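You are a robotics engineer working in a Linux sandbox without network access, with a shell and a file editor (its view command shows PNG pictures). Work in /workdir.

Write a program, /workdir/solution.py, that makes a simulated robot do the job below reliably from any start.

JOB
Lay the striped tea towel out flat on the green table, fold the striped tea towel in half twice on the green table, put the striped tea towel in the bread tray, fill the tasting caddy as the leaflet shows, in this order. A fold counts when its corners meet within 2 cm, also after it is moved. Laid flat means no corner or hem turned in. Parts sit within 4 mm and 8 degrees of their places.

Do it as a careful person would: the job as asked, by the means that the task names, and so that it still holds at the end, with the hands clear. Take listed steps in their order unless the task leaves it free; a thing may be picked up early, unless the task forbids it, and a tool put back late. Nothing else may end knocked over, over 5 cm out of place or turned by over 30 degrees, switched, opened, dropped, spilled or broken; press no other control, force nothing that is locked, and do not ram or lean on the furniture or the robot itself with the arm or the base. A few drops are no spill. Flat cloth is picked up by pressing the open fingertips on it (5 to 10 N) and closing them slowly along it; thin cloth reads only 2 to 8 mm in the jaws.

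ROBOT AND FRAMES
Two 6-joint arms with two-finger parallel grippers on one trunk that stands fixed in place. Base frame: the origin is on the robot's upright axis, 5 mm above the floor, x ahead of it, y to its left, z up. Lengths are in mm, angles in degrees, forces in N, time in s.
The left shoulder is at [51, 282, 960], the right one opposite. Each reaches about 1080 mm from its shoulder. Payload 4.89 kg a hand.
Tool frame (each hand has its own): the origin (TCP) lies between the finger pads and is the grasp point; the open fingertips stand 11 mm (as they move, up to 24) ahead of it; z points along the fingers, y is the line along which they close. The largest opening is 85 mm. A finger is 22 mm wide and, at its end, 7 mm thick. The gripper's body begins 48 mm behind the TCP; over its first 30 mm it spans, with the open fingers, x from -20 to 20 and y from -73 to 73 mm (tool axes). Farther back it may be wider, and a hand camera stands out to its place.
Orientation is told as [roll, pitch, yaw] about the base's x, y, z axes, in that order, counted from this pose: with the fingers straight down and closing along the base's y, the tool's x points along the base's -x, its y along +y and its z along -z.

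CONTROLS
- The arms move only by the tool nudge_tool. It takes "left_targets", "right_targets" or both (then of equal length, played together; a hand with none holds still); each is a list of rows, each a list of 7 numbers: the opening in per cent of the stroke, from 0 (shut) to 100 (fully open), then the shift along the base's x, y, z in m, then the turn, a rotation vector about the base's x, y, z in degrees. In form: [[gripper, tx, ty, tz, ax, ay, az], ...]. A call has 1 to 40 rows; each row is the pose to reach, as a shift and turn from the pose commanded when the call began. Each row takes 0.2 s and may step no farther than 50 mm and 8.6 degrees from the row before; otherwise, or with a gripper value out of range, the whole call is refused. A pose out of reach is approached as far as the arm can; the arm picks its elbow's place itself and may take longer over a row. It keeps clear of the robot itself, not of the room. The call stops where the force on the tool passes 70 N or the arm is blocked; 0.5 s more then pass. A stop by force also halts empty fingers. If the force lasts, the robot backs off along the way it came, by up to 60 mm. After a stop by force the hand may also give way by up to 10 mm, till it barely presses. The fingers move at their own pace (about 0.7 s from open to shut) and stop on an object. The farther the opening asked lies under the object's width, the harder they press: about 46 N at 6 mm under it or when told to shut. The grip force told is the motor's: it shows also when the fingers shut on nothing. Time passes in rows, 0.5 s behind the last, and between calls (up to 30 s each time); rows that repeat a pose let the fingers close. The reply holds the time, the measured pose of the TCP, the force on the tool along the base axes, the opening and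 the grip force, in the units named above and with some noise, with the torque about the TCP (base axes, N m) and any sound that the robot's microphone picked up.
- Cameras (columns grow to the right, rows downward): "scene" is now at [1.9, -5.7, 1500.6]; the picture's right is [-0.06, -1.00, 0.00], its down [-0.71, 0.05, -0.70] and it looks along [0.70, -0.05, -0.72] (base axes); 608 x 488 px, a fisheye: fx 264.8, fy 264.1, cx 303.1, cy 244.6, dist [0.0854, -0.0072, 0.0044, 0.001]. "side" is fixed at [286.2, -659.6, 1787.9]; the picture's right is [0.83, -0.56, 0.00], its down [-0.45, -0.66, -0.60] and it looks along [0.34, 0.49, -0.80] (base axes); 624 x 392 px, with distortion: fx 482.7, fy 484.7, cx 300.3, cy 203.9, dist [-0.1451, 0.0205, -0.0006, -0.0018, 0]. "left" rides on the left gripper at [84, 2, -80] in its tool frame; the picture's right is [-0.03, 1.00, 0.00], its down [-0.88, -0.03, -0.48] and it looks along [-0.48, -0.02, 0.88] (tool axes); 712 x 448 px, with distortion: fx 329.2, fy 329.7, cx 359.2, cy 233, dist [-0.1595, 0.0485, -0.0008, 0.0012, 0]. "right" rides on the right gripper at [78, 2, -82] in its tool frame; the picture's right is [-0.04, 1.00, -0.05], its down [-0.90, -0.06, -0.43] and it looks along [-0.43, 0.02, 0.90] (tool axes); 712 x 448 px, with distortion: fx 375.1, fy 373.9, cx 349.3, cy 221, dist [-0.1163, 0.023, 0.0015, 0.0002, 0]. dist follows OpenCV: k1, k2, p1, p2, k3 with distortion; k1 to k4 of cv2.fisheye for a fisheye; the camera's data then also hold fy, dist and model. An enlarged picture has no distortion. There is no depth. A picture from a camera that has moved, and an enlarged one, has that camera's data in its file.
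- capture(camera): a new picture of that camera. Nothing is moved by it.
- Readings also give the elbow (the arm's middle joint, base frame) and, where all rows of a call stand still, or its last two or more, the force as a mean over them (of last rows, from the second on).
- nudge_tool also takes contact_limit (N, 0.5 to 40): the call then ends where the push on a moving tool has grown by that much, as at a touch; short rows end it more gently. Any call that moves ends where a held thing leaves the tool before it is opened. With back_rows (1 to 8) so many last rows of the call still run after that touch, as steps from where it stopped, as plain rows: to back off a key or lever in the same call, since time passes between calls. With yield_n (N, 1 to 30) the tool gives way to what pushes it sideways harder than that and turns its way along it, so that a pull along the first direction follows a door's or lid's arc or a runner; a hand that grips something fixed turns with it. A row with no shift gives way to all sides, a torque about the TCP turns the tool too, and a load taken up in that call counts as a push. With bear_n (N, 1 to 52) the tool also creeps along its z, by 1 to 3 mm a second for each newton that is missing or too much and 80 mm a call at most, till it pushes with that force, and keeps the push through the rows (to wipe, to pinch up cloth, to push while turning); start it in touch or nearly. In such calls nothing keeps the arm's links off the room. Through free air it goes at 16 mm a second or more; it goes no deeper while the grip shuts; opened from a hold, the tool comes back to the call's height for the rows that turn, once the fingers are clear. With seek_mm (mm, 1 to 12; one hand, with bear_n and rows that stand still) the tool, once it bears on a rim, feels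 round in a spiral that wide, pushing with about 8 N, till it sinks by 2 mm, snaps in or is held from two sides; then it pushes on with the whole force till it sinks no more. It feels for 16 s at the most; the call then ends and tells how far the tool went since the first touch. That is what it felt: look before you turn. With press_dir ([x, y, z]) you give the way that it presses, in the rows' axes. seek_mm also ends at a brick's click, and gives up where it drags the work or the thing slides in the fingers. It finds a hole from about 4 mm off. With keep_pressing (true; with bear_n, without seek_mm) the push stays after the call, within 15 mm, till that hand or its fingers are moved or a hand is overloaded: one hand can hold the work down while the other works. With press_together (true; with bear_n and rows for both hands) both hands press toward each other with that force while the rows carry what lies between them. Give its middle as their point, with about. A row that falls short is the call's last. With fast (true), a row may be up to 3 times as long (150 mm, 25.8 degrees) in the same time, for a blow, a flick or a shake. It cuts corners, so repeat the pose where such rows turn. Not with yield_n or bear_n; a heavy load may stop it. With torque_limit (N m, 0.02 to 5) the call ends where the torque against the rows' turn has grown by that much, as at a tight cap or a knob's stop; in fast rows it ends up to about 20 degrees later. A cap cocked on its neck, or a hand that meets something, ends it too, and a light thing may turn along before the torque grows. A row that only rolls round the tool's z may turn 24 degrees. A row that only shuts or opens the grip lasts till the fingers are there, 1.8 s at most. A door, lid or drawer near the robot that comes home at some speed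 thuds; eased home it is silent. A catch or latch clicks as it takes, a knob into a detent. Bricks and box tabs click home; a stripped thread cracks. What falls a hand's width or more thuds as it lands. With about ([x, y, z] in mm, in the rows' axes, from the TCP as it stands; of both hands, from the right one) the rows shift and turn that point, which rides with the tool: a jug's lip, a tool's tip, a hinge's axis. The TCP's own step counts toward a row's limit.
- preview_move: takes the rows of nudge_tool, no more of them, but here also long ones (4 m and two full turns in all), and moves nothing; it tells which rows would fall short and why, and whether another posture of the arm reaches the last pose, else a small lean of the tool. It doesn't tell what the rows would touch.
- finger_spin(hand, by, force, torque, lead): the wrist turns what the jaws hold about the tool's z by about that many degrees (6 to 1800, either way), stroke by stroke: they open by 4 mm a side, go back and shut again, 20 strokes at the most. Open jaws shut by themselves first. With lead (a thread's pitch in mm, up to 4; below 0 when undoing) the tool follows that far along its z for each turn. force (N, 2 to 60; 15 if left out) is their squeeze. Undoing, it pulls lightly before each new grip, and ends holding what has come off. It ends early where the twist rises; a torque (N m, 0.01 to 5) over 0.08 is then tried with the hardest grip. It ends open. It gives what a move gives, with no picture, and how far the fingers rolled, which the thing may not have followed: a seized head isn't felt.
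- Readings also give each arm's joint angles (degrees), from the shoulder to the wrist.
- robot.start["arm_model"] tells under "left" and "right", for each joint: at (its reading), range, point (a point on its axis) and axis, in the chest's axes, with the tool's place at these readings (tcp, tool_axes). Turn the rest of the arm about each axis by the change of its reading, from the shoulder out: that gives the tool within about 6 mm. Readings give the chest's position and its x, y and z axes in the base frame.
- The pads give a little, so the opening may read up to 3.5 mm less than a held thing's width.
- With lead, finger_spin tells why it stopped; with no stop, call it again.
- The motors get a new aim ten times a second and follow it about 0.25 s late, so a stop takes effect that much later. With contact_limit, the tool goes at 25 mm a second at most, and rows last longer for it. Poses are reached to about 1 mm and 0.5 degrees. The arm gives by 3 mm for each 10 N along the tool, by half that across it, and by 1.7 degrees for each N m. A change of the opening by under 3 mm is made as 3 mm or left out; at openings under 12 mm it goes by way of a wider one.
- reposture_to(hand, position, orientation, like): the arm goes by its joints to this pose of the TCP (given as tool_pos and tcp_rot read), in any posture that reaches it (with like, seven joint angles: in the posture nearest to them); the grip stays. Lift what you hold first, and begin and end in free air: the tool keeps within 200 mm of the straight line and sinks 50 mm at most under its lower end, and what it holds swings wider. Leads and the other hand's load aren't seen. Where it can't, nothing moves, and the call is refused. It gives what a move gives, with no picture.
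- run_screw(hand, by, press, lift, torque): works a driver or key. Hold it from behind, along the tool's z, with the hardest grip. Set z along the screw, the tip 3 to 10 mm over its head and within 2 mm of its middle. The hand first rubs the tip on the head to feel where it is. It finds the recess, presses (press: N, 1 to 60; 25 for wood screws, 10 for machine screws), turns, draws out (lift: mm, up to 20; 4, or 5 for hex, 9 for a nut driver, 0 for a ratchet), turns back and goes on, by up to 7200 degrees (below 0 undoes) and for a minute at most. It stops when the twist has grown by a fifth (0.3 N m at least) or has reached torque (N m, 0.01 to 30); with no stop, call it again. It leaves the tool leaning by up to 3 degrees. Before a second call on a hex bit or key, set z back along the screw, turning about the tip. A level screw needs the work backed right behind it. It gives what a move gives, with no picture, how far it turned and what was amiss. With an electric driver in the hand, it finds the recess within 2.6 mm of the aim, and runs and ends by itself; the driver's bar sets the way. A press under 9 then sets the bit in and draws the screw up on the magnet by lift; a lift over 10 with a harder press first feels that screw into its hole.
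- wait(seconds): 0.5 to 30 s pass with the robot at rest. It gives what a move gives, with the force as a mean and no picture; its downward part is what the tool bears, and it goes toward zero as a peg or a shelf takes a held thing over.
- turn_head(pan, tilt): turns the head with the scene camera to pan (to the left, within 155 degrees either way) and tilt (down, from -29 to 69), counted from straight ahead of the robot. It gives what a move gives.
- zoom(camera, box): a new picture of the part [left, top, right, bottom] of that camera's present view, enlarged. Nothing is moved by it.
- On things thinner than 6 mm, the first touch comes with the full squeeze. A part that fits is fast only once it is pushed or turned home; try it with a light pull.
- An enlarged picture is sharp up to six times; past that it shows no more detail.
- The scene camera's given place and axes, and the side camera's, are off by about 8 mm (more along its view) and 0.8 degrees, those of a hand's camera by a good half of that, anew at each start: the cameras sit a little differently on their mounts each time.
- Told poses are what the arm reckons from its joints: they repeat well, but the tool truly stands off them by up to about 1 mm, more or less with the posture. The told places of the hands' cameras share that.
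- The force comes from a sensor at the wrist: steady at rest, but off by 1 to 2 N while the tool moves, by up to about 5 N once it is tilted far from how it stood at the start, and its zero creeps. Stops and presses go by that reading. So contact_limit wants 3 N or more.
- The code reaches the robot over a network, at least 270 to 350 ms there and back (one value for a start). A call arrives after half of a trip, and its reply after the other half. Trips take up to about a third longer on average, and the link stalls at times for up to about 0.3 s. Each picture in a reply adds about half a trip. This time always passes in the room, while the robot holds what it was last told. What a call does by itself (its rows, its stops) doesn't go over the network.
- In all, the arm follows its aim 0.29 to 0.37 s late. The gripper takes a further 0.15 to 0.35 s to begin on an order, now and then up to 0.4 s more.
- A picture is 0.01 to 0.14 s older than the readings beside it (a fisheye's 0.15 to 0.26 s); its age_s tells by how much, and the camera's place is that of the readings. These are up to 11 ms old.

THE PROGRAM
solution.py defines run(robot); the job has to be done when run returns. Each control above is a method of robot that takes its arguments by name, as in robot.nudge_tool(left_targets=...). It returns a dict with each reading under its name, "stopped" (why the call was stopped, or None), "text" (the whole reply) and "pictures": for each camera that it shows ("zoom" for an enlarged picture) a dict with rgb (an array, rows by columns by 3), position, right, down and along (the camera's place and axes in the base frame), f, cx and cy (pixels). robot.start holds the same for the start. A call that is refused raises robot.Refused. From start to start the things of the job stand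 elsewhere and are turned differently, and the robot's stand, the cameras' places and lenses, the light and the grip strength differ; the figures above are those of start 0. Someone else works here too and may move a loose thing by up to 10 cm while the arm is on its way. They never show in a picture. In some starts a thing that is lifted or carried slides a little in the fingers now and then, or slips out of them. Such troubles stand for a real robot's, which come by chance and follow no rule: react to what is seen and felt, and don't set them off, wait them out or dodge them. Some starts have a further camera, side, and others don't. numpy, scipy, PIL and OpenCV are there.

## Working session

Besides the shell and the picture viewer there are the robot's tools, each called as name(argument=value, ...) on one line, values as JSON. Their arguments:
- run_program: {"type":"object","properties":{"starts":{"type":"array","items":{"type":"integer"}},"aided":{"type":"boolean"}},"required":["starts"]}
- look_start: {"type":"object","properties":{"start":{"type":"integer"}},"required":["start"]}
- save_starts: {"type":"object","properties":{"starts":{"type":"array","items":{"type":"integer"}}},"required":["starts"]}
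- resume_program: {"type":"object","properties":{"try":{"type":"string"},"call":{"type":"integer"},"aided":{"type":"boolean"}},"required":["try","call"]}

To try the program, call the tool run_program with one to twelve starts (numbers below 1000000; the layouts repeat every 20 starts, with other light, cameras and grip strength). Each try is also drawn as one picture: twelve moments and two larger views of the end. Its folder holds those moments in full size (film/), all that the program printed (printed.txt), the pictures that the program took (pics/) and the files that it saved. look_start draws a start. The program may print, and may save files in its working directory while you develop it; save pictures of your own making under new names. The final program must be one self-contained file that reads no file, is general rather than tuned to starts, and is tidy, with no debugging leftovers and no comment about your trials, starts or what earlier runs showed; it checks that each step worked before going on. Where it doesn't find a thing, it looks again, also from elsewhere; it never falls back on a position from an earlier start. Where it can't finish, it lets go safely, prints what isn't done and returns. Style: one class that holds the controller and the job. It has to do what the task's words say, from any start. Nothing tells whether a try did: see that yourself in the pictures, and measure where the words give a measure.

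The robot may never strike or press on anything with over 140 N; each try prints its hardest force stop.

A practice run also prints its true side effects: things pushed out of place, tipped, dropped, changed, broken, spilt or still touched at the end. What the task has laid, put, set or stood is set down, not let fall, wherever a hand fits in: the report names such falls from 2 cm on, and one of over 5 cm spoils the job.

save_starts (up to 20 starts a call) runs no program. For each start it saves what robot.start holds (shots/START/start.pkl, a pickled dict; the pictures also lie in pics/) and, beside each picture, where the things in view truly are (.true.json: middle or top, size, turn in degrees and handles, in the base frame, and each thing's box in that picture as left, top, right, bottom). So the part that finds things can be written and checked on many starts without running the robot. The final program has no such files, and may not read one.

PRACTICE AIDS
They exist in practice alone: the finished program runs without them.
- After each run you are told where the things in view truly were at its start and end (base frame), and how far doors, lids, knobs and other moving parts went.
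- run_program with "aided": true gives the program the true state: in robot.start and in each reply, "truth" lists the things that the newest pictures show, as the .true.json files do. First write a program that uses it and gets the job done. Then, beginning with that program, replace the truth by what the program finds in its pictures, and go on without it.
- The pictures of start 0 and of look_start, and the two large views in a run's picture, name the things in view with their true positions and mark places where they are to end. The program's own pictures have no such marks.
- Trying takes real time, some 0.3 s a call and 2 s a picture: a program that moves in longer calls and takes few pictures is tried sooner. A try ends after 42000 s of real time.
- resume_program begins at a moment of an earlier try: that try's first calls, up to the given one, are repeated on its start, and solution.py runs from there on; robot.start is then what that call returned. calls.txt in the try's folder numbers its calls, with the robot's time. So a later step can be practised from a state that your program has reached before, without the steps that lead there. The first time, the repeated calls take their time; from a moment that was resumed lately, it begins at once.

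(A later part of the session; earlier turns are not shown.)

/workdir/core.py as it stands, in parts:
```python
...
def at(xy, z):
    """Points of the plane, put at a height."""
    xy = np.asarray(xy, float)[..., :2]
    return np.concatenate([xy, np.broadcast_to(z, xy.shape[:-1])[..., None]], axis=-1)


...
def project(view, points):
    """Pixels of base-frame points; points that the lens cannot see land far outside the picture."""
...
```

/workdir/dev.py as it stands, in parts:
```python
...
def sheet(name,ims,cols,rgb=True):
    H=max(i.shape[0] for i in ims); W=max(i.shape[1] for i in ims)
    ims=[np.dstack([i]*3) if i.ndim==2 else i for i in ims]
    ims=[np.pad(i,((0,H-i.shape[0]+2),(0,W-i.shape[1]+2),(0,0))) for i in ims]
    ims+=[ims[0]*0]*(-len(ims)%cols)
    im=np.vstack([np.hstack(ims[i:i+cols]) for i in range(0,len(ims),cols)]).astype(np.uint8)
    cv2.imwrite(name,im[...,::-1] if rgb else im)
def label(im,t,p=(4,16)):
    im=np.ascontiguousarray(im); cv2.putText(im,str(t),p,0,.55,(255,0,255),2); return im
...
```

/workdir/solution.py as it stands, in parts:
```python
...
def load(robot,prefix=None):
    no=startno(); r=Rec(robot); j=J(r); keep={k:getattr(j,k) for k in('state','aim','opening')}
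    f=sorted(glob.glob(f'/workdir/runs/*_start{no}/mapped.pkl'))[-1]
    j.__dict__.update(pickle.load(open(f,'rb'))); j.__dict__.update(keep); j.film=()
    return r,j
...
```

```bash
cd /workdir && cat src/r_towel.py
```

```text
    # ------------------------------------------------------------ making room

    def lane(self):
        """How far to the left the caddy ends, and the tray begins and ends."""
        left = self.on_table(self.cells)[..., 1]
        return left[self.under_caddy()].max(), left[self.covers(*self.tray)].min(), left[self.covers(*self.tray)].max()

    def plan_bed(self):
        """Choose the strip of table between tray and caddy on which the towel is to lie: its middle and depth."""
        caddy, tray, _ = self.lane()
        self.bed = max((tray + caddy) / 2, caddy + TOWEL_WIDTH / 2 + np.clip(tray - caddy - TOWEL_WIDTH - 30, 30, 90))
        depth, left = np.moveaxis(self.on_table(self.cells), -1, 0)
        strip = (abs(left - self.bed) < TOWEL_WIDTH / 2 + 5) & (depth > 100)
        self.bed_depth = depth[strip & ((self.leaflet > 0) | ~self.top)].min()

    def shift_tray(self):
        """Where the bed is too narrow, draw the tray a little to the left by its rim; tell whether that was done."""
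        caddy, tray, end = self.lane()
        shift = min(TOWEL_WIDTH + 80 - (tray - caddy), self.breadth / 2 + 5 - end, self.tray_leeway)
        if shift < 10:
            return False
        middle, angle, *sides = self.tray
        way, axes = heading(self.ahead + 90), attitude(self.ahead)
        rim = middle + way / np.max(2 * abs(placed(way, 0.0, -angle)) / sides)
        self.swing("left", self.fingertips(rim - 55 * way, 130, axes, 0.0), settle=1)
        if not self.things_moved([self.look("left")]):
            self.tray_leeway -= shift
            if self.move({"left": [self.fingertips(rim - 55 * way, height, axes, 0.0) for height in (45, 16)]}):
                self.move({"left": [self.fingertips(rim + (shift - back) * way, 16, axes, 0.0) for back in (24, 24, 34)]},
                          speed=50)
        return True

    def clear_bed(self, towel):
        """Set aside the parts that stand where the towel is to be spread; tell whether there were any."""
        heap = np.zeros(self.top.shape)
        heap[self.cell_of(cloth_points(towel, 12))] = 45
        depth, left = np.moveaxis(self.on_table(self.cells), -1, 0)
        usable = (shrink(self.top, 36 / CELL) & (left < self.bed)
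                  & (np.linalg.norm(self.cells - self.arm["right"]["base"][:2], axis=-1) < 900))
        moved = False
        if self.stand_up(heap):
            return True
        for part in sorted(self.parts, key=lambda p: abs(self.on_table(p["place"])[1] - self.bed)):
            aside = abs(left - self.bed) - TOWEL_WIDTH / 2 - (95 if part["kind"] == "pot" else 70)
            room = self.room_map(np.maximum(self.relief(self.others(part)), heap))[0]
            merit = np.where(usable & (room > 34), np.minimum(room, 48) - 0.01 * room + np.minimum(aside, 15), -1e3)
            goal = np.unravel_index((merit + 0.02 * np.minimum(depth, 110)).argmax(), merit.shape)
            now = aside[self.cell_of(part["place"])]
            if now < 0 and merit[goal] > -500 and aside[goal] > now + 14:
                moved = True
                if not self.carry_part(part, self.cells[goal], extra=heap):
                    break
        return moved

    def make_room(self):
        """Move aside what leaves the towel too little room, and look at the things again after that."""
        for _ in range(6):
            self.plan_bed()
            if not (self.shift_tray() or self.clear_bed(self.read_towel(self.bed_views()))):
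                return
            self.see_things()

    # ------------------------------------------------------------ seeing the towel

    def bed_views(self, depth=210.0):
        """Look down on the bed from both its sides."""
        middle = self.spot(depth, self.bed)
        self.travel({hand: (*self.vantage(hand, middle, self.ahead - SIDE[hand] * 90, 390, 0, 26)[:2], 14.0)
                     for hand in HANDS}, settle=2)
        return [self.look(hand) for hand in HANDS]

    def read_towel(self, views):
        """The towel as 1 mm maps of its cloth, its stripes and their parallax, and the tips of its outline."""
        low = self.spot(240, self.bed) - 330
        points = grid(low, low + 659.5)
        bare, covered = self.bare_cells(views, points, NAP)
        free = (self.top & ~grow(self.relief(self.parts) > 0, 1))[self.cell_of(points)]
        images, seen = zip(*(sample(view, at(points, self.floor + NAP)) for view in views))
        reds = [is_red(shades(image) - view["table"]) for image, view in zip(images, views)]
        red = np.average(reds, axis=0, weights=np.array(seen) + 1e-3)
        pieces = blobs(grow(shrink(covered & ~bare & free, 3), 3), 3000)
        mask = max(pieces, key=lambda piece: red[piece].sum(), default=red < 0)
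        mask = ndimage.binary_fill_holes(mask | stripe_hull(mask, red > 0.6, self.on_table(points)[..., 0]))
        red = (red * mask).astype(np.float32)
        return {"low": low, "mask": mask, "red": red, "parallax": (reds[0] ^ reds[-1]) & mask, "views": views,
                "tips": read_tips(mask, red, low) if pieces else []}

    def see_towel(self, depth=210.0):
        """Look at the towel with both hands, and make room again if things have been moved."""
        views = self.bed_views(depth)
        if self.things_moved(views):
            self.see_things()
            self.make_room()
            views = self.bed_views(depth)
        for elsewhere in (100.0, 320.0, None):
            towel = self.read_towel(views)
            if towel["red"].sum() > 1000:
                return towel
            if elsewhere is None:
                raise Trouble("the towel was not found")
            views = self.bed_views(elsewhere)

    def corners_of(self, towel):
        """The corners of the towel's outline: near left, near right, far right, far left."""
        corners = towel["low"] + quadrangle(towel["mask"])
        return np.array(sorted(corners, key=lambda p: (bearing(p - corners.mean(axis=0)) - self.ahead - 90) % 360))

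    def spread_corners(self, towel):
        """The spread towel's corners; those that droop over the table's edge are put where they would lie flat."""
        corners = self.corners_of(towel)
        lengths, widths = side_lengths(corners)
        length = max(*lengths, TOWEL_SHAPE * widths.mean())
        corners[:2] = [far + length * unit(near - far) if self.on_table(near)[0] < 2 else near
                       for near, far in zip(corners, corners[[3, 2]])]
        return corners

    # ------------------------------------------------------------ laying the towel flat

    def abreast(self, hand, depth, height, span, lean=(0.0, 0.0)):
        """The hold of one of two hands that are side by side over the bed; they lean ahead and toward each other."""
        return np.array([*self.spot(depth, self.bed + SIDE[hand] * span / 2), height, self.ahead + self.facing[hand],
                         *placed([lean[0], -SIDE[hand] * lean[1]], 0.0, self.ahead)])

    def draw(self, *stages, **options):
        """Lead the hands that hold the cloth through stages, as abreast takes them; tell whether they kept it."""
        hands = self.holders()
        if hands:
            self.lead({hand: [self.abreast(hand, *stage) for stage in stages] for hand in hands}, **options)
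        return bool(hands) and self.holders() == hands

    def lift_abreast(self, keeper):
        """Lift the towel and bring the hands side by side; the one that kept its hold turns along with the cloth."""
        self.facing[keeper] = SIDE[keeper] * 100
        tracks = {hand: [raised(self.hold(hand), max(120 - self.hold(hand)[2], 0))] for hand in HANDS}
        middle, line = (tracks["left"][0] + tracks["right"][0])[:2] / 2, (tracks["left"][0] - tracks["right"][0])[:2]
        for share, hand in itertools.product(np.linspace(0.25, 1, 4), HANDS):
            span = min(np.linalg.norm(line), WIDEST) - 25
            hold = tracks[hand][0] + share * (self.abreast(hand, 70, HIGH, span, (0, 40)) - tracks[hand][0])
            hold[:2] = (middle + share * (self.spot(70, self.bed) - middle)
                        + SIDE[hand] * span / 2 * heading(bearing(line) + share * wrap(self.ahead + 90 - bearing(line))))
            tracks[hand].append(hold)
        self.lead(tracks, speed=180, settle=2)

    def stretch(self):
        """Draw the hands apart until the cloth is taut, though not along a whole diagonal; tell their distance."""
        if len(self.holders()) < 2 or not self.draw((70, HIGH, WIDEST, (0, 40)), speed=15, contact_limit=3.5):
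            return 0.0
        self.debug("taut", dist(*(self.hold(hand)[:2] for hand in HANDS)) - 8, [self.gap(hand) for hand in HANDS])
        return dist(*(self.hold(hand)[:2] for hand in HANDS)) - 8

    def pull_over_edge(self, span, depth, height):
        """Let the towel hang before the table and draw it on over the edge, which smooths it, up to a depth."""
        return (self.draw(*[(*stage, span, (0, 40)) for stage in ((70, HIGH), (-70, HIGH - 30), (-60, 150))], speed=160)
                and self.draw((30, 110, min(span, 370), (0, 35)), (depth - 30, 70, min(span, 330), (0, 30)),
                              (depth, height, min(span, 300), (0, 25)), speed=120))

    def trail(self, hand):
        """Let the towel hang from one hand and lower it away from the robot, so that its lowest corner trails."""
        hold, self.facing[hand] = self.hold(hand), -SIDE[hand] * 90
        self.retire(OTHER[hand])
        self.lead({hand: [np.r_[self.spot(77, self.on_table(hold)[1]), raised(hold, 200)[2:]]]}, speed=150)
        return (self.draw((100, 520, 0), (20, 520, -70), speed=160, settle=4) and self.debug("hang") is None
                and self.draw((340, 170, 240, (0, 25)), speed=120))

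    def lay_out(self, left, right):
        """Take the near hem by its faces, turn the towel over and draw it on over the table's edge.

        The edge scrapes open the corners that are turned under.
        """
        along, width = unit(left - right), dist(left, right)
        self.rub({hand: [corner - 65 * across(along) - SIDE[hand] * 45 * along,
                         self.spot(65 - OVERHANG + 2, self.bed + SIDE[hand] * (width / 2 - 45))]
                  for hand, corner in zip(HANDS, (left, right))})
        self.debug("over")
        span = max(width - 80, 190)
        up, down = ([(depth, height, span, (lean, 0)) for depth, height, lean in stages] for stages in (
            [(60, 70, 45), (130, 290, 25), (70, HIGH, 0)],
            [(-70, HIGH - 30, 0), (-50, 90, 0), (40, 45, -16), (290, 35, -35), (300, 8, -35)]))
        if not self.take_overhang({hand: self.bed + SIDE[hand] * span / 2 for hand in HANDS}):
            self.let_go(HANDS)
        elif self.draw(*up, speed=130, settle=3) and self.debug("hang") is None and self.draw(*down, speed=130, settle=1):
            self.let_go(HANDS, 22.0)
        self.put_down()

    def haul_in(self, towel):
        """Draw the towel by its far end onto the table if it hangs over the edge; tell how it lies then."""
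        depth, left = self.on_table(cloth_points(towel)).T
        far = np.percentile(depth, 99)
        shift = min(min(self.bed_depth - 6, TOWEL_LENGTH + 20) - far, 140)
        row = left[abs(depth - far + 70) < 10]
        if depth.min() > 3 or shift < 12 or len(row) < 20 * 170:
            return towel
        self.rub({hand: [self.spot(far - 70 + way, row.mean() + SIDE[hand] * 72) for way in (0, shift)] for hand in HANDS})
        return self.see_towel()

    def near_hem(self, towel):
        """The left and the right corner of a short hem that lies open toward the robot, or None."""
        depth = self.on_table(grid(towel["low"], towel["low"] + 659.5))[..., 0]
        end = towel["mask"] & (depth < depth[towel["mask"]].min(initial=999) + 150)
        if end.sum() < 20000:
            return None
        left, right = self.corners_of({**towel, "mask": blobs(end)[0]})[:2]
        along, inward = unit(right - left), across(unit(right - left))
        outside, inside = (along_line(towel, "mask", left + way * inward, right + way * inward)[1].mean()
                           for way in (-14, 14))
        red = along_line(towel, "red", left + 30 * inward - 8 * along, right + 30 * inward + 8 * along)[1]
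        stripes = ndimage.label(ndimage.uniform_filter1d(red, 5) > 0.3)[1]
        self.debug("hem?", dist(left, right), inward @ heading(self.ahead), outside, inside, stripes)
        is_open = (0.8 < dist(left, right) / TOWEL_WIDTH < 1.15 and inward @ heading(self.ahead) > 0.8
                   and outside < 0.08 and inside > 0.75 and 5 <= stripes <= 7)
        return (left, right) if is_open else None

    def tip_slide(self, hand, tip, overhang):
        """The slide that brings a tip over the table's edge, and where along that; None if the hand has no room."""
        spot = tip["point"] + (overhang + 19) * heading(tip["inward"])
        spin = np.clip(wrap(self.ahead - tip["inward"]), -50, 50)
        left = np.clip(self.on_table(spot)[1], self.bed - 110, self.bed + 110)
        goal = self.spot(-overhang, left) + (overhang + 19) * heading(tip["inward"] + spin)
        other, room = self.balls(OTHER[hand], *self.aim[OTHER[hand]], 0.0), self.room_map(self.relief(self.parts))
        for lean in (0, 8, 16, 24, 32):
            start = np.array([*spot, 0, self.ahead - SIDE[hand] * 90 - spin, *lean * heading(self.outward(hand, spot))])
            poses = [self.waypoint(start + [0, 0, up, turned, 0, 0], 24.0) for up in (2, 130) for turned in (0, spin)]
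            if (self.slack(hand, *poses[0][:2]) > 8 and self.clearance(room, self.balls(hand, *poses[0])) > 2
                    and (not self.holders() or min(ball_gap(self.balls(hand, *pose), other) for pose in poses) > 12)):
                return (start, goal, spin, 24.0), left
        return None

    def take_tip(self, choices):
        """Grip, at the table's edge, the first tip of some (hand, tip) that its hand can get at; tell that hand.

        The hand's camera is put on the side of the short hem, so that the wrist can follow that hem later.
        """
        for hand, tip in choices:
            plan = self.tip_slide(hand, tip, TIP_OVERHANGS[self.misses % len(TIP_OVERHANGS)])
            if plan:
                if not self.holders():
                    self.retire(OTHER[hand])
                facing = np.copysign(90, wrap(tip["inward"] - tip["short"]))
                taken = self.slide(hand, *plan[0]) and self.take_overhang({hand: plan[1]}, facing)
                self.misses = 0 if taken else self.misses + 1
                return hand if taken else None
        return None

    def fetch_corner(self, hand, beside):
        """Let the free hand try for the clearest corner, by choice the one beside the held one.

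        Tell whether there is a need for that: there is none where a whole hem lies open.
        """
        held = self.hold(OTHER[hand])[:2]

        def merit(tip):
            if not beside:
                return tip["likeness"] - self.on_table(tip["point"])[0] / 250
            return (tip["likeness"] + 0.2 * unit(held - tip["point"]) @ heading(tip["short"])
                    - min(abs(dist(held, tip["point"]) - 245), 90) / 600)

        for _ in TIP_OVERHANGS:
            over = self.vantage(hand, self.spot(110, self.bed + SIDE[hand] * 30), self.ahead, 390, 0, 10)
            self.travel({hand: (*over[:2], 24.0)}, settle=2)
            towel = self.read_towel([self.look(hand)])
            if self.near_hem(towel):
                return False
            tips = [tip for tip in sorted(towel["tips"], key=merit, reverse=True)
                    if (held - tip["point"]) @ heading(self.ahead) > 100 and abs(wrap(tip["inward"] - self.ahead)) < 75]
            misses = self.misses
            if not self.holders() or self.take_tip([(hand, tip) for tip in tips]) or self.misses == misses:
                break
        return True

    def put_down(self):
        """Lower whatever cloth is held onto the bed and let it go."""
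        holds = {hand: self.hold(hand) for hand in self.holders()}
        if any(hold[2] > 100 or self.on_table(hold)[0] < 0 for hold in holds.values()):
            for hand in set(HANDS) - set(holds):
                self.retire(hand)
            span = min(dist(*(self.hold(hand)[:2] for hand in HANDS)), 200) * (len(holds) - 1)
            self.draw((80, HIGH, span), (300, 20, span), speed=150)
        elif any(hold[2] > 25 for hold in holds.values()):
            self.lead({hand: [raised(hold, 15 - hold[2])] for hand, hold in holds.items()}, speed=100)
        if holds:
            self.let_go(holds)

    def unfurl(self, towel):
        """Work from any tip to the corners of a short hem, and lay the towel down with the other one in front.

        Hung from one hand, the towel's lowest point is a corner. Spread between two hands, further
        corners hang free. The hand with the fewer layers in it keeps its hold.
        """
        tips = sorted(towel["tips"], key=lambda tip: abs(wrap(tip["inward"] - self.ahead)) / 150 - tip["likeness"])
        misses, drawn_on = self.misses, False
        keeper = self.take_tip([(HANDS[int(self.on_table(tip["point"])[1] < self.bed)], tip) for tip in tips])
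        if not keeper and self.misses == misses:
            self.slide_towel(cloth_points(towel).mean(axis=0), self.ahead, self.spot(170, self.bed), 30)
        for _ in range(7):
            if not (keeper and self.has_cloth(keeper) and (drawn_on or self.trail(keeper))
                    and self.fetch_corner(OTHER[keeper], drawn_on) and (drawn_on or len(self.holders()) == 2)):
                break
            drawn_on = len(self.holders()) == 2
            if drawn_on:
                self.lift_abreast(keeper)
                span = self.stretch()
                wide = span > TOWEL_WIDTH + 15
                depth, height = (300, 60) if wide else (min(self.bed_depth - 35, TOWEL_LENGTH - 10), 15)
                if not span or not self.pull_over_edge(span, depth, height):
                    break
                if self.gap(OTHER[keeper]) < self.gap(keeper) + 0.6:
                    keeper = OTHER[keeper]
                if wide:
                    self.lead({OTHER[keeper]: [self.abreast(OTHER[keeper], 320, 20, 160, (0, 25))]}, speed=100)
                self.let_go([OTHER[keeper]])
        self.put_down()

    def square(self, towel):
        """Centre the spread towel on the bed and tug it along its shorter diagonal until it is smooth and square."""
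        for attempt in range(4):
            corners = self.spread_corners(towel)
            off, middle, length = skew(corners), corners.mean(axis=0), side_lengths(corners)[0].max()
            if attempt and abs(off) < 0.8 and self.on_table(corners)[:, 0].max() < self.bed_depth - 3:
                break
            goal = self.spot(min(length / 2 + 20, self.bed_depth - length / 2 - 12), self.bed)
            spin = wrap(self.ahead - bearing(corners[2:].mean(axis=0) - middle) + off / 2)
            ends = corners[[3, 1] if off < 0 else [0, 2]] - middle
            stretch = min((5 if attempt else 12) + 4 * abs(off), 32)
            self.rub({hand: [middle + end - 70 * unit(end),
                             *(placed(end + (way - 70) * unit(end), goal, spin) for way in (0, stretch / 2))]
                      for hand, end in zip(HANDS, ends)})
            towel = self.see_towel()
        return towel

    def is_spread(self, towel, leeway):
        """Whether the towel lies lengthways, smooth and with all of its size."""
        lengths, widths = side_lengths(self.corners_of(towel))
        bump = cv2.blur(towel["parallax"].astype(np.float32), (15, 95)).max()
        self.debug("spread?", lengths, widths, skew(self.corners_of(towel)), bump, leeway)
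        return (min(lengths) > (1 - 0.07 * leeway) * TOWEL_LENGTH and min(widths) > (1 - 0.08 * leeway) * TOWEL_WIDTH
                and abs(sum(lengths) / sum(widths) - TOWEL_SHAPE) < 0.075 * leeway and bump < 0.45 * leeway)

    def curl(self, towel, corner, hem, side):
        """How high the long hem stands next to a corner, by its shift between the two hands' views."""
        strip = grid((-30, 0), (30, 40)) @ [-hem, side] + corner
        free = (self.top & ~grow(self.relief(self.parts) > 0, 1))[self.cell_of(strip)]
        reaches, valid = [], True
        for view in towel["views"]:
            bare, covered = self.bare_cells([view], strip, NAP)
            reaches.append(np.argmin(free & covered & ~bare, axis=1))
            valid = valid & (reaches[-1] > 5) & bare[np.arange(len(bare)), reaches[-1]]
        return np.percentile(np.ptp(reaches, axis=0)[valid], 88) if valid.sum() > 3 else 0.0

    def corner_fault(self, towel, corner, hem, side):
        """How far a corner is cut off by a flap or curled up, as 1 where that begins to matter.

        The far right corner has to lie flattest: it ends on top of the folded towel, with no weight on it.
        """
        missing = np.linalg.norm(cloth_points(towel) - corner, axis=1).min()
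        angle = min((tip["angle"] for tip in towel["tips"] if dist(tip["point"], corner) < 40), default=180)
        on_top = (hem + side) @ heading(self.ahead + 135) > 1
        self.debug("corner", missing, angle, self.curl(towel, corner, hem, side))
        return max((missing + 0.4 * (angle - 95)) / 20, self.curl(towel, corner, hem, side) / (11.5 if on_top else 18.5))

    def open_corners(self, towel, corners):
        """Stroke those of some (corner, hem, side) outward that do not lie flat; tell how the towel lies then."""
        faulty = [corner for corner in corners if self.corner_fault(towel, *corner) > 1]
        for corner in faulty:
            self.sweep(*corner)
        return self.see_towel() if faulty else towel

    def tug_side(self, towel):
        """Draw the pleats out of a long hem that is shorter than the other; tell how the towel lies then."""
        corners = self.spread_corners(towel)
        lengths = side_lengths(corners)[0]
        if np.ptp(lengths) < 9:
            return towel
        ends = [with_hems(corners)[k] for k in ((3, 0), (1, 2))[lengths.argmin()]]
        self.rub({hand: [corner + 35 * hem + (55 - way) * side for way in (0, min(np.ptp(lengths) / 2 + 3, 14))]
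                  for hand, (corner, hem, side) in zip(HANDS, ends)})
        return self.see_towel()

    def lay_flat(self, folded):
        """Spread the towel on the bed and tell how it lies. Curled corners lie flattest with the curl downward."""
        turns, vain = 0, 2 * folded
        for _ in range(20):
            towel = self.draw_clear(self.haul_in(self.see_towel()))
            if self.is_spread(towel, 1.6):
                squared = self.square(towel)
                towel = self.tug_side(self.open_corners(squared, with_hems(self.corners_of(squared))))
                if towel is not squared:
                    towel = self.square(towel)
                leeway, vain = 1 + 0.1 * max(turns - 2, 0), 0
                faults = [self.corner_fault(towel, *corner) for corner in with_hems(self.corners_of(towel))]
                whole = turns > 0 or towel["mask"].sum() > 0.96 * TOWEL_LENGTH ** 2 / TOWEL_SHAPE
                hems_down = borders(towel, *self.corners_of(towel)[:2]).min() > -6.5 * max(turns, 1)
                if whole and hems_down and self.is_spread(towel, leeway) and max(faults) < leeway:
                    return towel
                turns += 1
            elif self.near_hem(towel):
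                left, right = self.near_hem(towel)
                corners = np.array([left, right, right + across(right - left), left + across(right - left)])
                towel = self.open_corners(towel, with_hems(corners)[:2])
            hem = self.near_hem(towel)
            if hem and vain < 2:
                self.lay_out(*hem)
                vain += 1
            else:
                self.unfurl(towel)
                vain = 0
        raise Trouble("the towel does not lie flat")

    def debug(self, *a):
        pass

    def draw_clear(self, towel):
        """Slide the spread towel to the bed's middle if it touches the caddy or a part; tell how it lies then."""
        points = cloth_points(towel)
        things = grow((self.relief(self.parts, tray=False) > 0) & (self.leaflet == 0), 3)
        if not things[self.cell_of(points)].any() or not self.near_hem(towel):
            return towel
        depth, left = self.on_table(points.mean(axis=0))
        self.slide_towel(self.spot(depth, left + 70), self.ahead, self.spot(depth, max(self.bed, left + 20) + 70), 0)
        return self.see_towel()
```

resume_program(try="090_start167", call=327, aided=true)

```text
start 167: the program ran to its end; ended at 928 s after 26 calls; force stops 0; side effects: none; picture: runs/092_start167/film.png
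truly, at the start (base frame, mm): striped tea towel middle [770.0, -121.0, 747.0], its own corners [[891.0, -66.0, 741.0], [789.0, -95.0, 732.0], [660.0, -137.0, 732.0], [789.0, -89.0, 774.0]], 19% lying open; green table top [901.0, -71.0, 731.0], turned -95.0 degrees; bread tray top [857.0, 141.0, 736.0], turned -86.0 degrees; strawberry jam jar middle [618.0, -327.0, 751.0], turned 173.0 degrees; spoon pot middle [921.0, -249.0, 754.0], turned 158.0 degrees; marmalade jar middle [986.0, -453.0, 751.0], turned 148.0 degrees; spoon pot middle [923.0, -355.0, 754.0], turned 163.0 degrees; blueberry jam jar middle [668.0, -420.0, 751.0], turned 175.0 degrees; spoon pot middle [690.0, -204.0, 754.0], turned 173.0 degrees; plain mini bagel middle [621.0, -528.0, 742.0], turned -133.0 degrees; tasting caddy middle [821.0, -390.0, 741.0], turned -66.0 degrees; cocoa mini bagel middle [758.0, -582.0, 742.0], turned -60.0 degrees; dowel middle [889.0, -599.0, 808.0], turned -172.0 degrees; green tea mini bagel middle [628.0, -678.0, 742.0], turned 71.0 degrees; plain mini bagel middle [744.0, -671.0, 742.0], turned -173.0 degrees; dowel middle [898.0, -643.0, 808.0], turned -172.0 degrees
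truly, at the end (base frame, mm): striped tea towel middle [752.0, -115.0, 735.0], its own corners [[660.0, -39.0, 732.0], [663.0, -42.0, 754.0], [659.0, -34.0, 736.0], [662.0, -41.0, 733.0]], 26% lying open; green table top [901.0, -71.0, 731.0], turned -95.0 degrees; bread tray top [857.0, 173.0, 736.0], turned -86.0 degrees; strawberry jam jar middle [618.0, -327.0, 751.0], turned 173.0 degrees; spoon pot middle [685.0, -357.0, 754.0], turned 152.0 degrees; marmalade jar middle [986.0, -453.0, 751.0], turned 148.0 degrees; spoon pot middle [957.0, -392.0, 754.0], turned 161.0 degrees; blueberry jam jar middle [668.0, -420.0, 751.0], turned 175.0 degrees; spoon pot middle [727.0, -450.0, 754.0], turned 146.0 degrees; bread tray middle [857.0, 173.0, 747.0], turned -86.0 degrees; tasting caddy middle [821.0, -390.0, 741.0], turned -66.0 degrees; leaflet middle [1117.0, -202.0, 854.0], turned -86.0 degrees
```

resume_program(try="090_start168", call=293, aided=true)

```text
start 168: the program ran to its end; ended at 901 s after 26 calls; force stops 0; side effects: none; picture: runs/093_start168/film.png
truly, at the start (base frame, mm): striped tea towel middle [746.0, 143.0, 756.0], its own corners [[779.0, 180.0, 735.0], [713.0, 240.0, 735.0], [708.0, 189.0, 735.0], [730.0, 151.0, 801.0]], 19% lying open; green table top [865.0, 149.0, 734.0], turned -84.0 degrees; bread tray top [839.0, 434.0, 739.0], turned -80.0 degrees; strawberry jam jar middle [763.0, -53.0, 757.0], turned -166.0 degrees; spoon pot middle [836.0, -3.0, 760.0], turned 158.0 degrees; marmalade jar middle [692.0, -131.0, 757.0], turned -141.0 degrees; spoon pot middle [991.0, -39.0, 760.0], turned -170.0 degrees; blueberry jam jar middle [670.0, -247.0, 757.0], turned -155.0 degrees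; spoon pot middle [977.0, -155.0, 760.0], turned -150.0 degrees; plain mini bagel middle [710.0, -378.0, 746.0], turned -93.0 degrees; tasting caddy middle [843.0, -178.0, 746.0], turned -72.0 degrees; cocoa mini bagel middle [799.0, -381.0, 746.0], turned -64.0 degrees; green tea mini bagel middle [701.0, -490.0, 746.0], turned 94.0 degrees
truly, at the end (base frame, mm): striped tea towel middle [728.0, 100.0, 742.0], its own corners [[621.0, 168.0, 744.0], [628.0, 144.0, 736.0], [627.0, 156.0, 739.0], [622.0, 161.0, 742.0]], 26% lying open; green table top [865.0, 149.0, 734.0], turned -84.0 degrees; bread tray top [839.0, 434.0, 739.0], turned -80.0 degrees; strawberry jam jar middle [730.0, -203.0, 757.0], turned -176.0 degrees; spoon pot middle [733.0, -273.0, 760.0], turned 142.0 degrees; marmalade jar middle [692.0, -131.0, 757.0], turned -141.0 degrees; spoon pot middle [648.0, -183.0, 760.0], turned -170.0 degrees; blueberry jam jar middle [670.0, -247.0, 757.0], turned -155.0 degrees; spoon pot middle [977.0, -155.0, 760.0], turned -150.0 degrees; tasting caddy middle [843.0, -178.0, 746.0], turned -72.0 degrees; bread tray middle [839.0, 434.0, 748.0], turned -80.0 degrees; folded yellow t-shirt middle [684.0, 739.0, 783.0]; folded yellow t-shirt middle [688.0, 735.0, 763.0]; folded yellow t-shirt middle [687.0, 743.0, 744.0]
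```

```bash
cd /workdir && ls runs | tail -4 && tail -n 40 runs/09[12]*/log.txt | cut -c1-220
```

```text
090_start171
090_start177
092_start167
093_start168
#3 capture t=None real=3 scene pic0 TRUE [[660, -39, 732], [663, -42, 754], [659, -34, 736], [662, -41, 733]] open 0.26 top 754.0
#4 nudge_tool t=881.9 real=5 L[6] [741.3, -0.4, 1038.8] [0, 0, -95] F[1.1, -0.9, 0.1] g13.9 R[6] [716.7, -207.1, 1040.8] [0, 0, 85] F[-0.9, 0.3, 0.3] g13.9 
#5 capture t=None real=5 left pic1 TRUE [[660, -39, 732], [663, -42, 754], [659, -34, 736], [662, -41, 733]] open 0.26 top 754.0
#6 capture t=None real=6 right pic2 TRUE [[660, -39, 732], [663, -42, 754], [659, -34, 736], [662, -41, 733]] open 0.26 top 754.0
STATE see01 call 6
TC top [[57, 10, 1], [60, 8, 23], [56, 15, 5], [59, 8, 2]] [0.26, 754.0]
VIEW left -45 56 low 40.906421957180896 free 342.65875244140625
#7 nudge_tool t=887.8 real=12 R[17] [479.7, -529.7, 1070.1] [0, 0, 0] F[-0.5, 0.1, 0.9] g85.2 
#8 nudge_tool t=891.3 real=15 L[13] [590.5, 58.7, 783.5] [0, 0, -50] F[0.8, -0.6, 0.3] g85.2 
#9 capture t=None real=16 left pic3 TRUE [[660, -39, 732], [663, -42, 754], [659, -34, 736], [662, -41, 733]] open 0.26 top 754.0
VIEW left -45 68 low 23.29908476467017 free 94.5
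#10 nudge_tool t=894.1 real=18 L[6] [581.4, 69.4, 767.4] [0, -14, -50] F[1.6, -0.4, -0.2] g85.2 
#11 capture t=None real=19 left pic4 TRUE [[660, -39, 732], [663, -42, 754], [659, -34, 736], [662, -41, 733]] open 0.26 top 754.0
VIEW left -10 56 low 40.906421957180896 free 414.7592468261719
#12 nudge_tool t=897.7 real=22 L[10] [551.3, 2.0, 783.1] [0, 0, -15] F[1.2, -0.2, 0.6] g85.2 
#13 capture t=None real=23 left pic5 TRUE [[660, -39, 732], [663, -42, 754], [659, -34, 736], [662, -41, 733]] open 0.26 top 754.0
VIEW left 45 56 low 40.906421957180896 free 388.0504150390625
#14 nudge_tool t=901.6 real=26 L[12] [569.1, -101.4, 783.4] [0, 0, 40] F[0.4, -0.5, 0.0] g85.2 
#15 capture t=None real=27 left pic6 TRUE [[660, -39, 732], [663, -42, 754], [659, -34, 736], [662, -41, 733]] open 0.26 top 754.0
VIEW left 0 3 low 85.46830909690357 free 279.468994140625
#16 nudge_tool t=905.8 real=31 L[13] [707.6, -31.1, 829.4] [0, 15, -5] F[0.2, -0.5, 0.2] g85.2 
#17 capture t=None real=31 left pic7 TRUE [[660, -39, 732], [663, -42, 754], [659, -34, 736], [662, -41, 733]] open 0.26 top 754.0
VIEW right 100 56 low 43.08279999999991 free 282.7674560546875
#18 nudge_tool t=910.9 real=36 L[18] [479.8, 529.9, 1069.8] [0, 0, 0] F[1.7, -1.1, 0.1] g85.2 
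#19 nudge_tool t=916.3 real=41 R[22] [668.5, -144.8, 785.6] [0, 0, 95] F[-0.8, 0.4, 0.6] g85.2 
#20 capture t=None real=41 right pic8 TRUE [[660, -39, 732], [663, -42, 754], [659, -34, 736], [662, -41, 733]] open 0.26 top 754.0
VIEW right 135 56 low 43.08279999999991 free 246.468994140625
#21 nudge_tool t=919.8 real=44 R[10] [732.1, -119.4, 786.0] [0, 0, 130] F[-0.3, 0.1, 0.7] g85.2 
#22 capture t=None real=45 right pic9 TRUE [[660, -39, 732], [663, -42, 754], [659, -34, 736], [662, -41, 733]] open 0.26 top 754.0
VIEW right 160 56 low 43.08279999999991 free 193.0
#23 nudge_tool t=923.5 real=48 R[10] [762.5, -80.8, 785.8] [0, 0, 155] F[-0.9, 0.1, 0.8] g85.2 
#24 capture t=None real=49 right pic10 TRUE [[660, -39, 732], [663, -42, 754], [659, -34, 736], [662, -41, 733]] open 0.26 top 754.0
VIEW right 135 38 low 83.0827999999999 free 297.0
#25 nudge_tool t=927.0 real=52 R[10] [691.1, -71.2, 825.8] [0, 0, 130] F[-0.6, 0.4, 0.5] g85.2 
#26 capture t=None real=53 right pic11 TRUE [[660, -39, 732], [663, -42, 754], [659, -34, 736], [662, -41, 733]] open 0.26 top 754.0
```

```bash
cd /workdir && cp final_088.py solution.py; ls -la --time-style=full-iso runs/092_start167 runs/093_start168 | cut -c30-; stat -c '%w %n' runs/09[23]*; uptime; cat > cvs.py <<'E'
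from core import *
from dev import *
ims=[]
for run in('092_start167','093_start168'):
    d=pickle.load(open(f'runs/{run}/close_a.pkl','rb')); print(d['floor'],d['corners'][0],d['C'].tolist())
    for v,p in zip(d['views'],d['plan']):
        c=project(v,at(d['corners'][0],d['floor']+5)).astype(int); k=2
        im=cv2.resize(cv2.getRectSubPix(v['rgb'],(180,150),tuple(map(float,c))),None,fx=k,fy=k,interpolation=cv2.INTER_CUBIC)
        for q in project(v,d['C']): cv2.circle(im,tuple(((q-c+[90,75])*k).astype(int)),2,(0,0,255),-1)
        ims.append(label(im,f'{p[0][0]} {p[1]} {p[2]} {p[4]}'))
sheet('v/a.png',ims[:9]+[ims[0]*0]+ims[9:],5)
E
python3 cvs.py
```

```text
  4096 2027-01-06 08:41:05.724973792 +0000 .
 12288 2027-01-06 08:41:38.872975004 +0000 ..
  7676 1970-01-01 00:00:00.000000000 +0000 calls.txt
655426 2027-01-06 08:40:31.245784547 +0000 close_a.pkl
  4096 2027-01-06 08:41:05.716973792 +0000 film
258120 1970-01-01 00:00:00.000000000 +0000 film.png
  3396 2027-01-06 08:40:31.212972531 +0000 log.txt
  4096 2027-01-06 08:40:31.208936659 +0000 pics
     0 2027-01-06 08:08:08.403512399 +0000 printed.txt
174214 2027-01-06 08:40:31.228972531 +0000 replies.pkl
553154 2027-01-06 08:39:45.212848721 +0000 see01.pkl
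252960 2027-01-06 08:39:45.208970849 +0000 see01_top.png
  1444 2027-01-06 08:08:08.152264254 +0000 solution.py
535163 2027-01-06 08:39:45.213845751 +0000 state_see01.pkl



  4096 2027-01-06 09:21:58.709063447 +0000 .
 12288 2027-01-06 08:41:38.872975004 +0000 ..
  6944 1970-01-01 00:00:00.000000000 +0000 calls.txt
655684 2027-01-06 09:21:27.847767462 +0000 close_a.pkl
  4096 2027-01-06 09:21:58.697063446 +0000 film
275028 1970-01-01 00:00:00.000000000 +0000 film.png
  3410 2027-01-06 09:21:27.813062318 +0000 log.txt
  4096 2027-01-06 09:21:27.807614354 +0000 pics
     0 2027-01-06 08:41:39.128474661 +0000 printed.txt
185766 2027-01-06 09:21:27.833062318 +0000 replies.pkl
553154 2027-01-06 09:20:48.885082714 +0000 see01.pkl
230273 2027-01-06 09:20:48.881060895 +0000 see01_top.png
  1444 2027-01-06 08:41:38.878951836 +0000 solution.py
535022 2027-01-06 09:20:48.886135574 +0000 state_see01.pkl
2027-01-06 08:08:08.140901513 +0000 runs/092_start167
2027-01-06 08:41:38.872975004 +0000 runs/093_start168
 09:22:46 up 11:15,  0 users,  load average: 0.20, 0.06, 0.02
731.0 [659.7930553  -31.86228817] [[660.0, -39.0, 732.0], [663.0, -42.0, 754.0], [659.0, -34.0, 736.0], [662.0, -41.0, 733.0]]
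734.0 [617.74012045 162.19299477] [[621.0, 168.0, 744.0], [628.0, 144.0, 736.0], [627.0, 156.0, 739.0], [622.0, 161.0, 742.0]]
```

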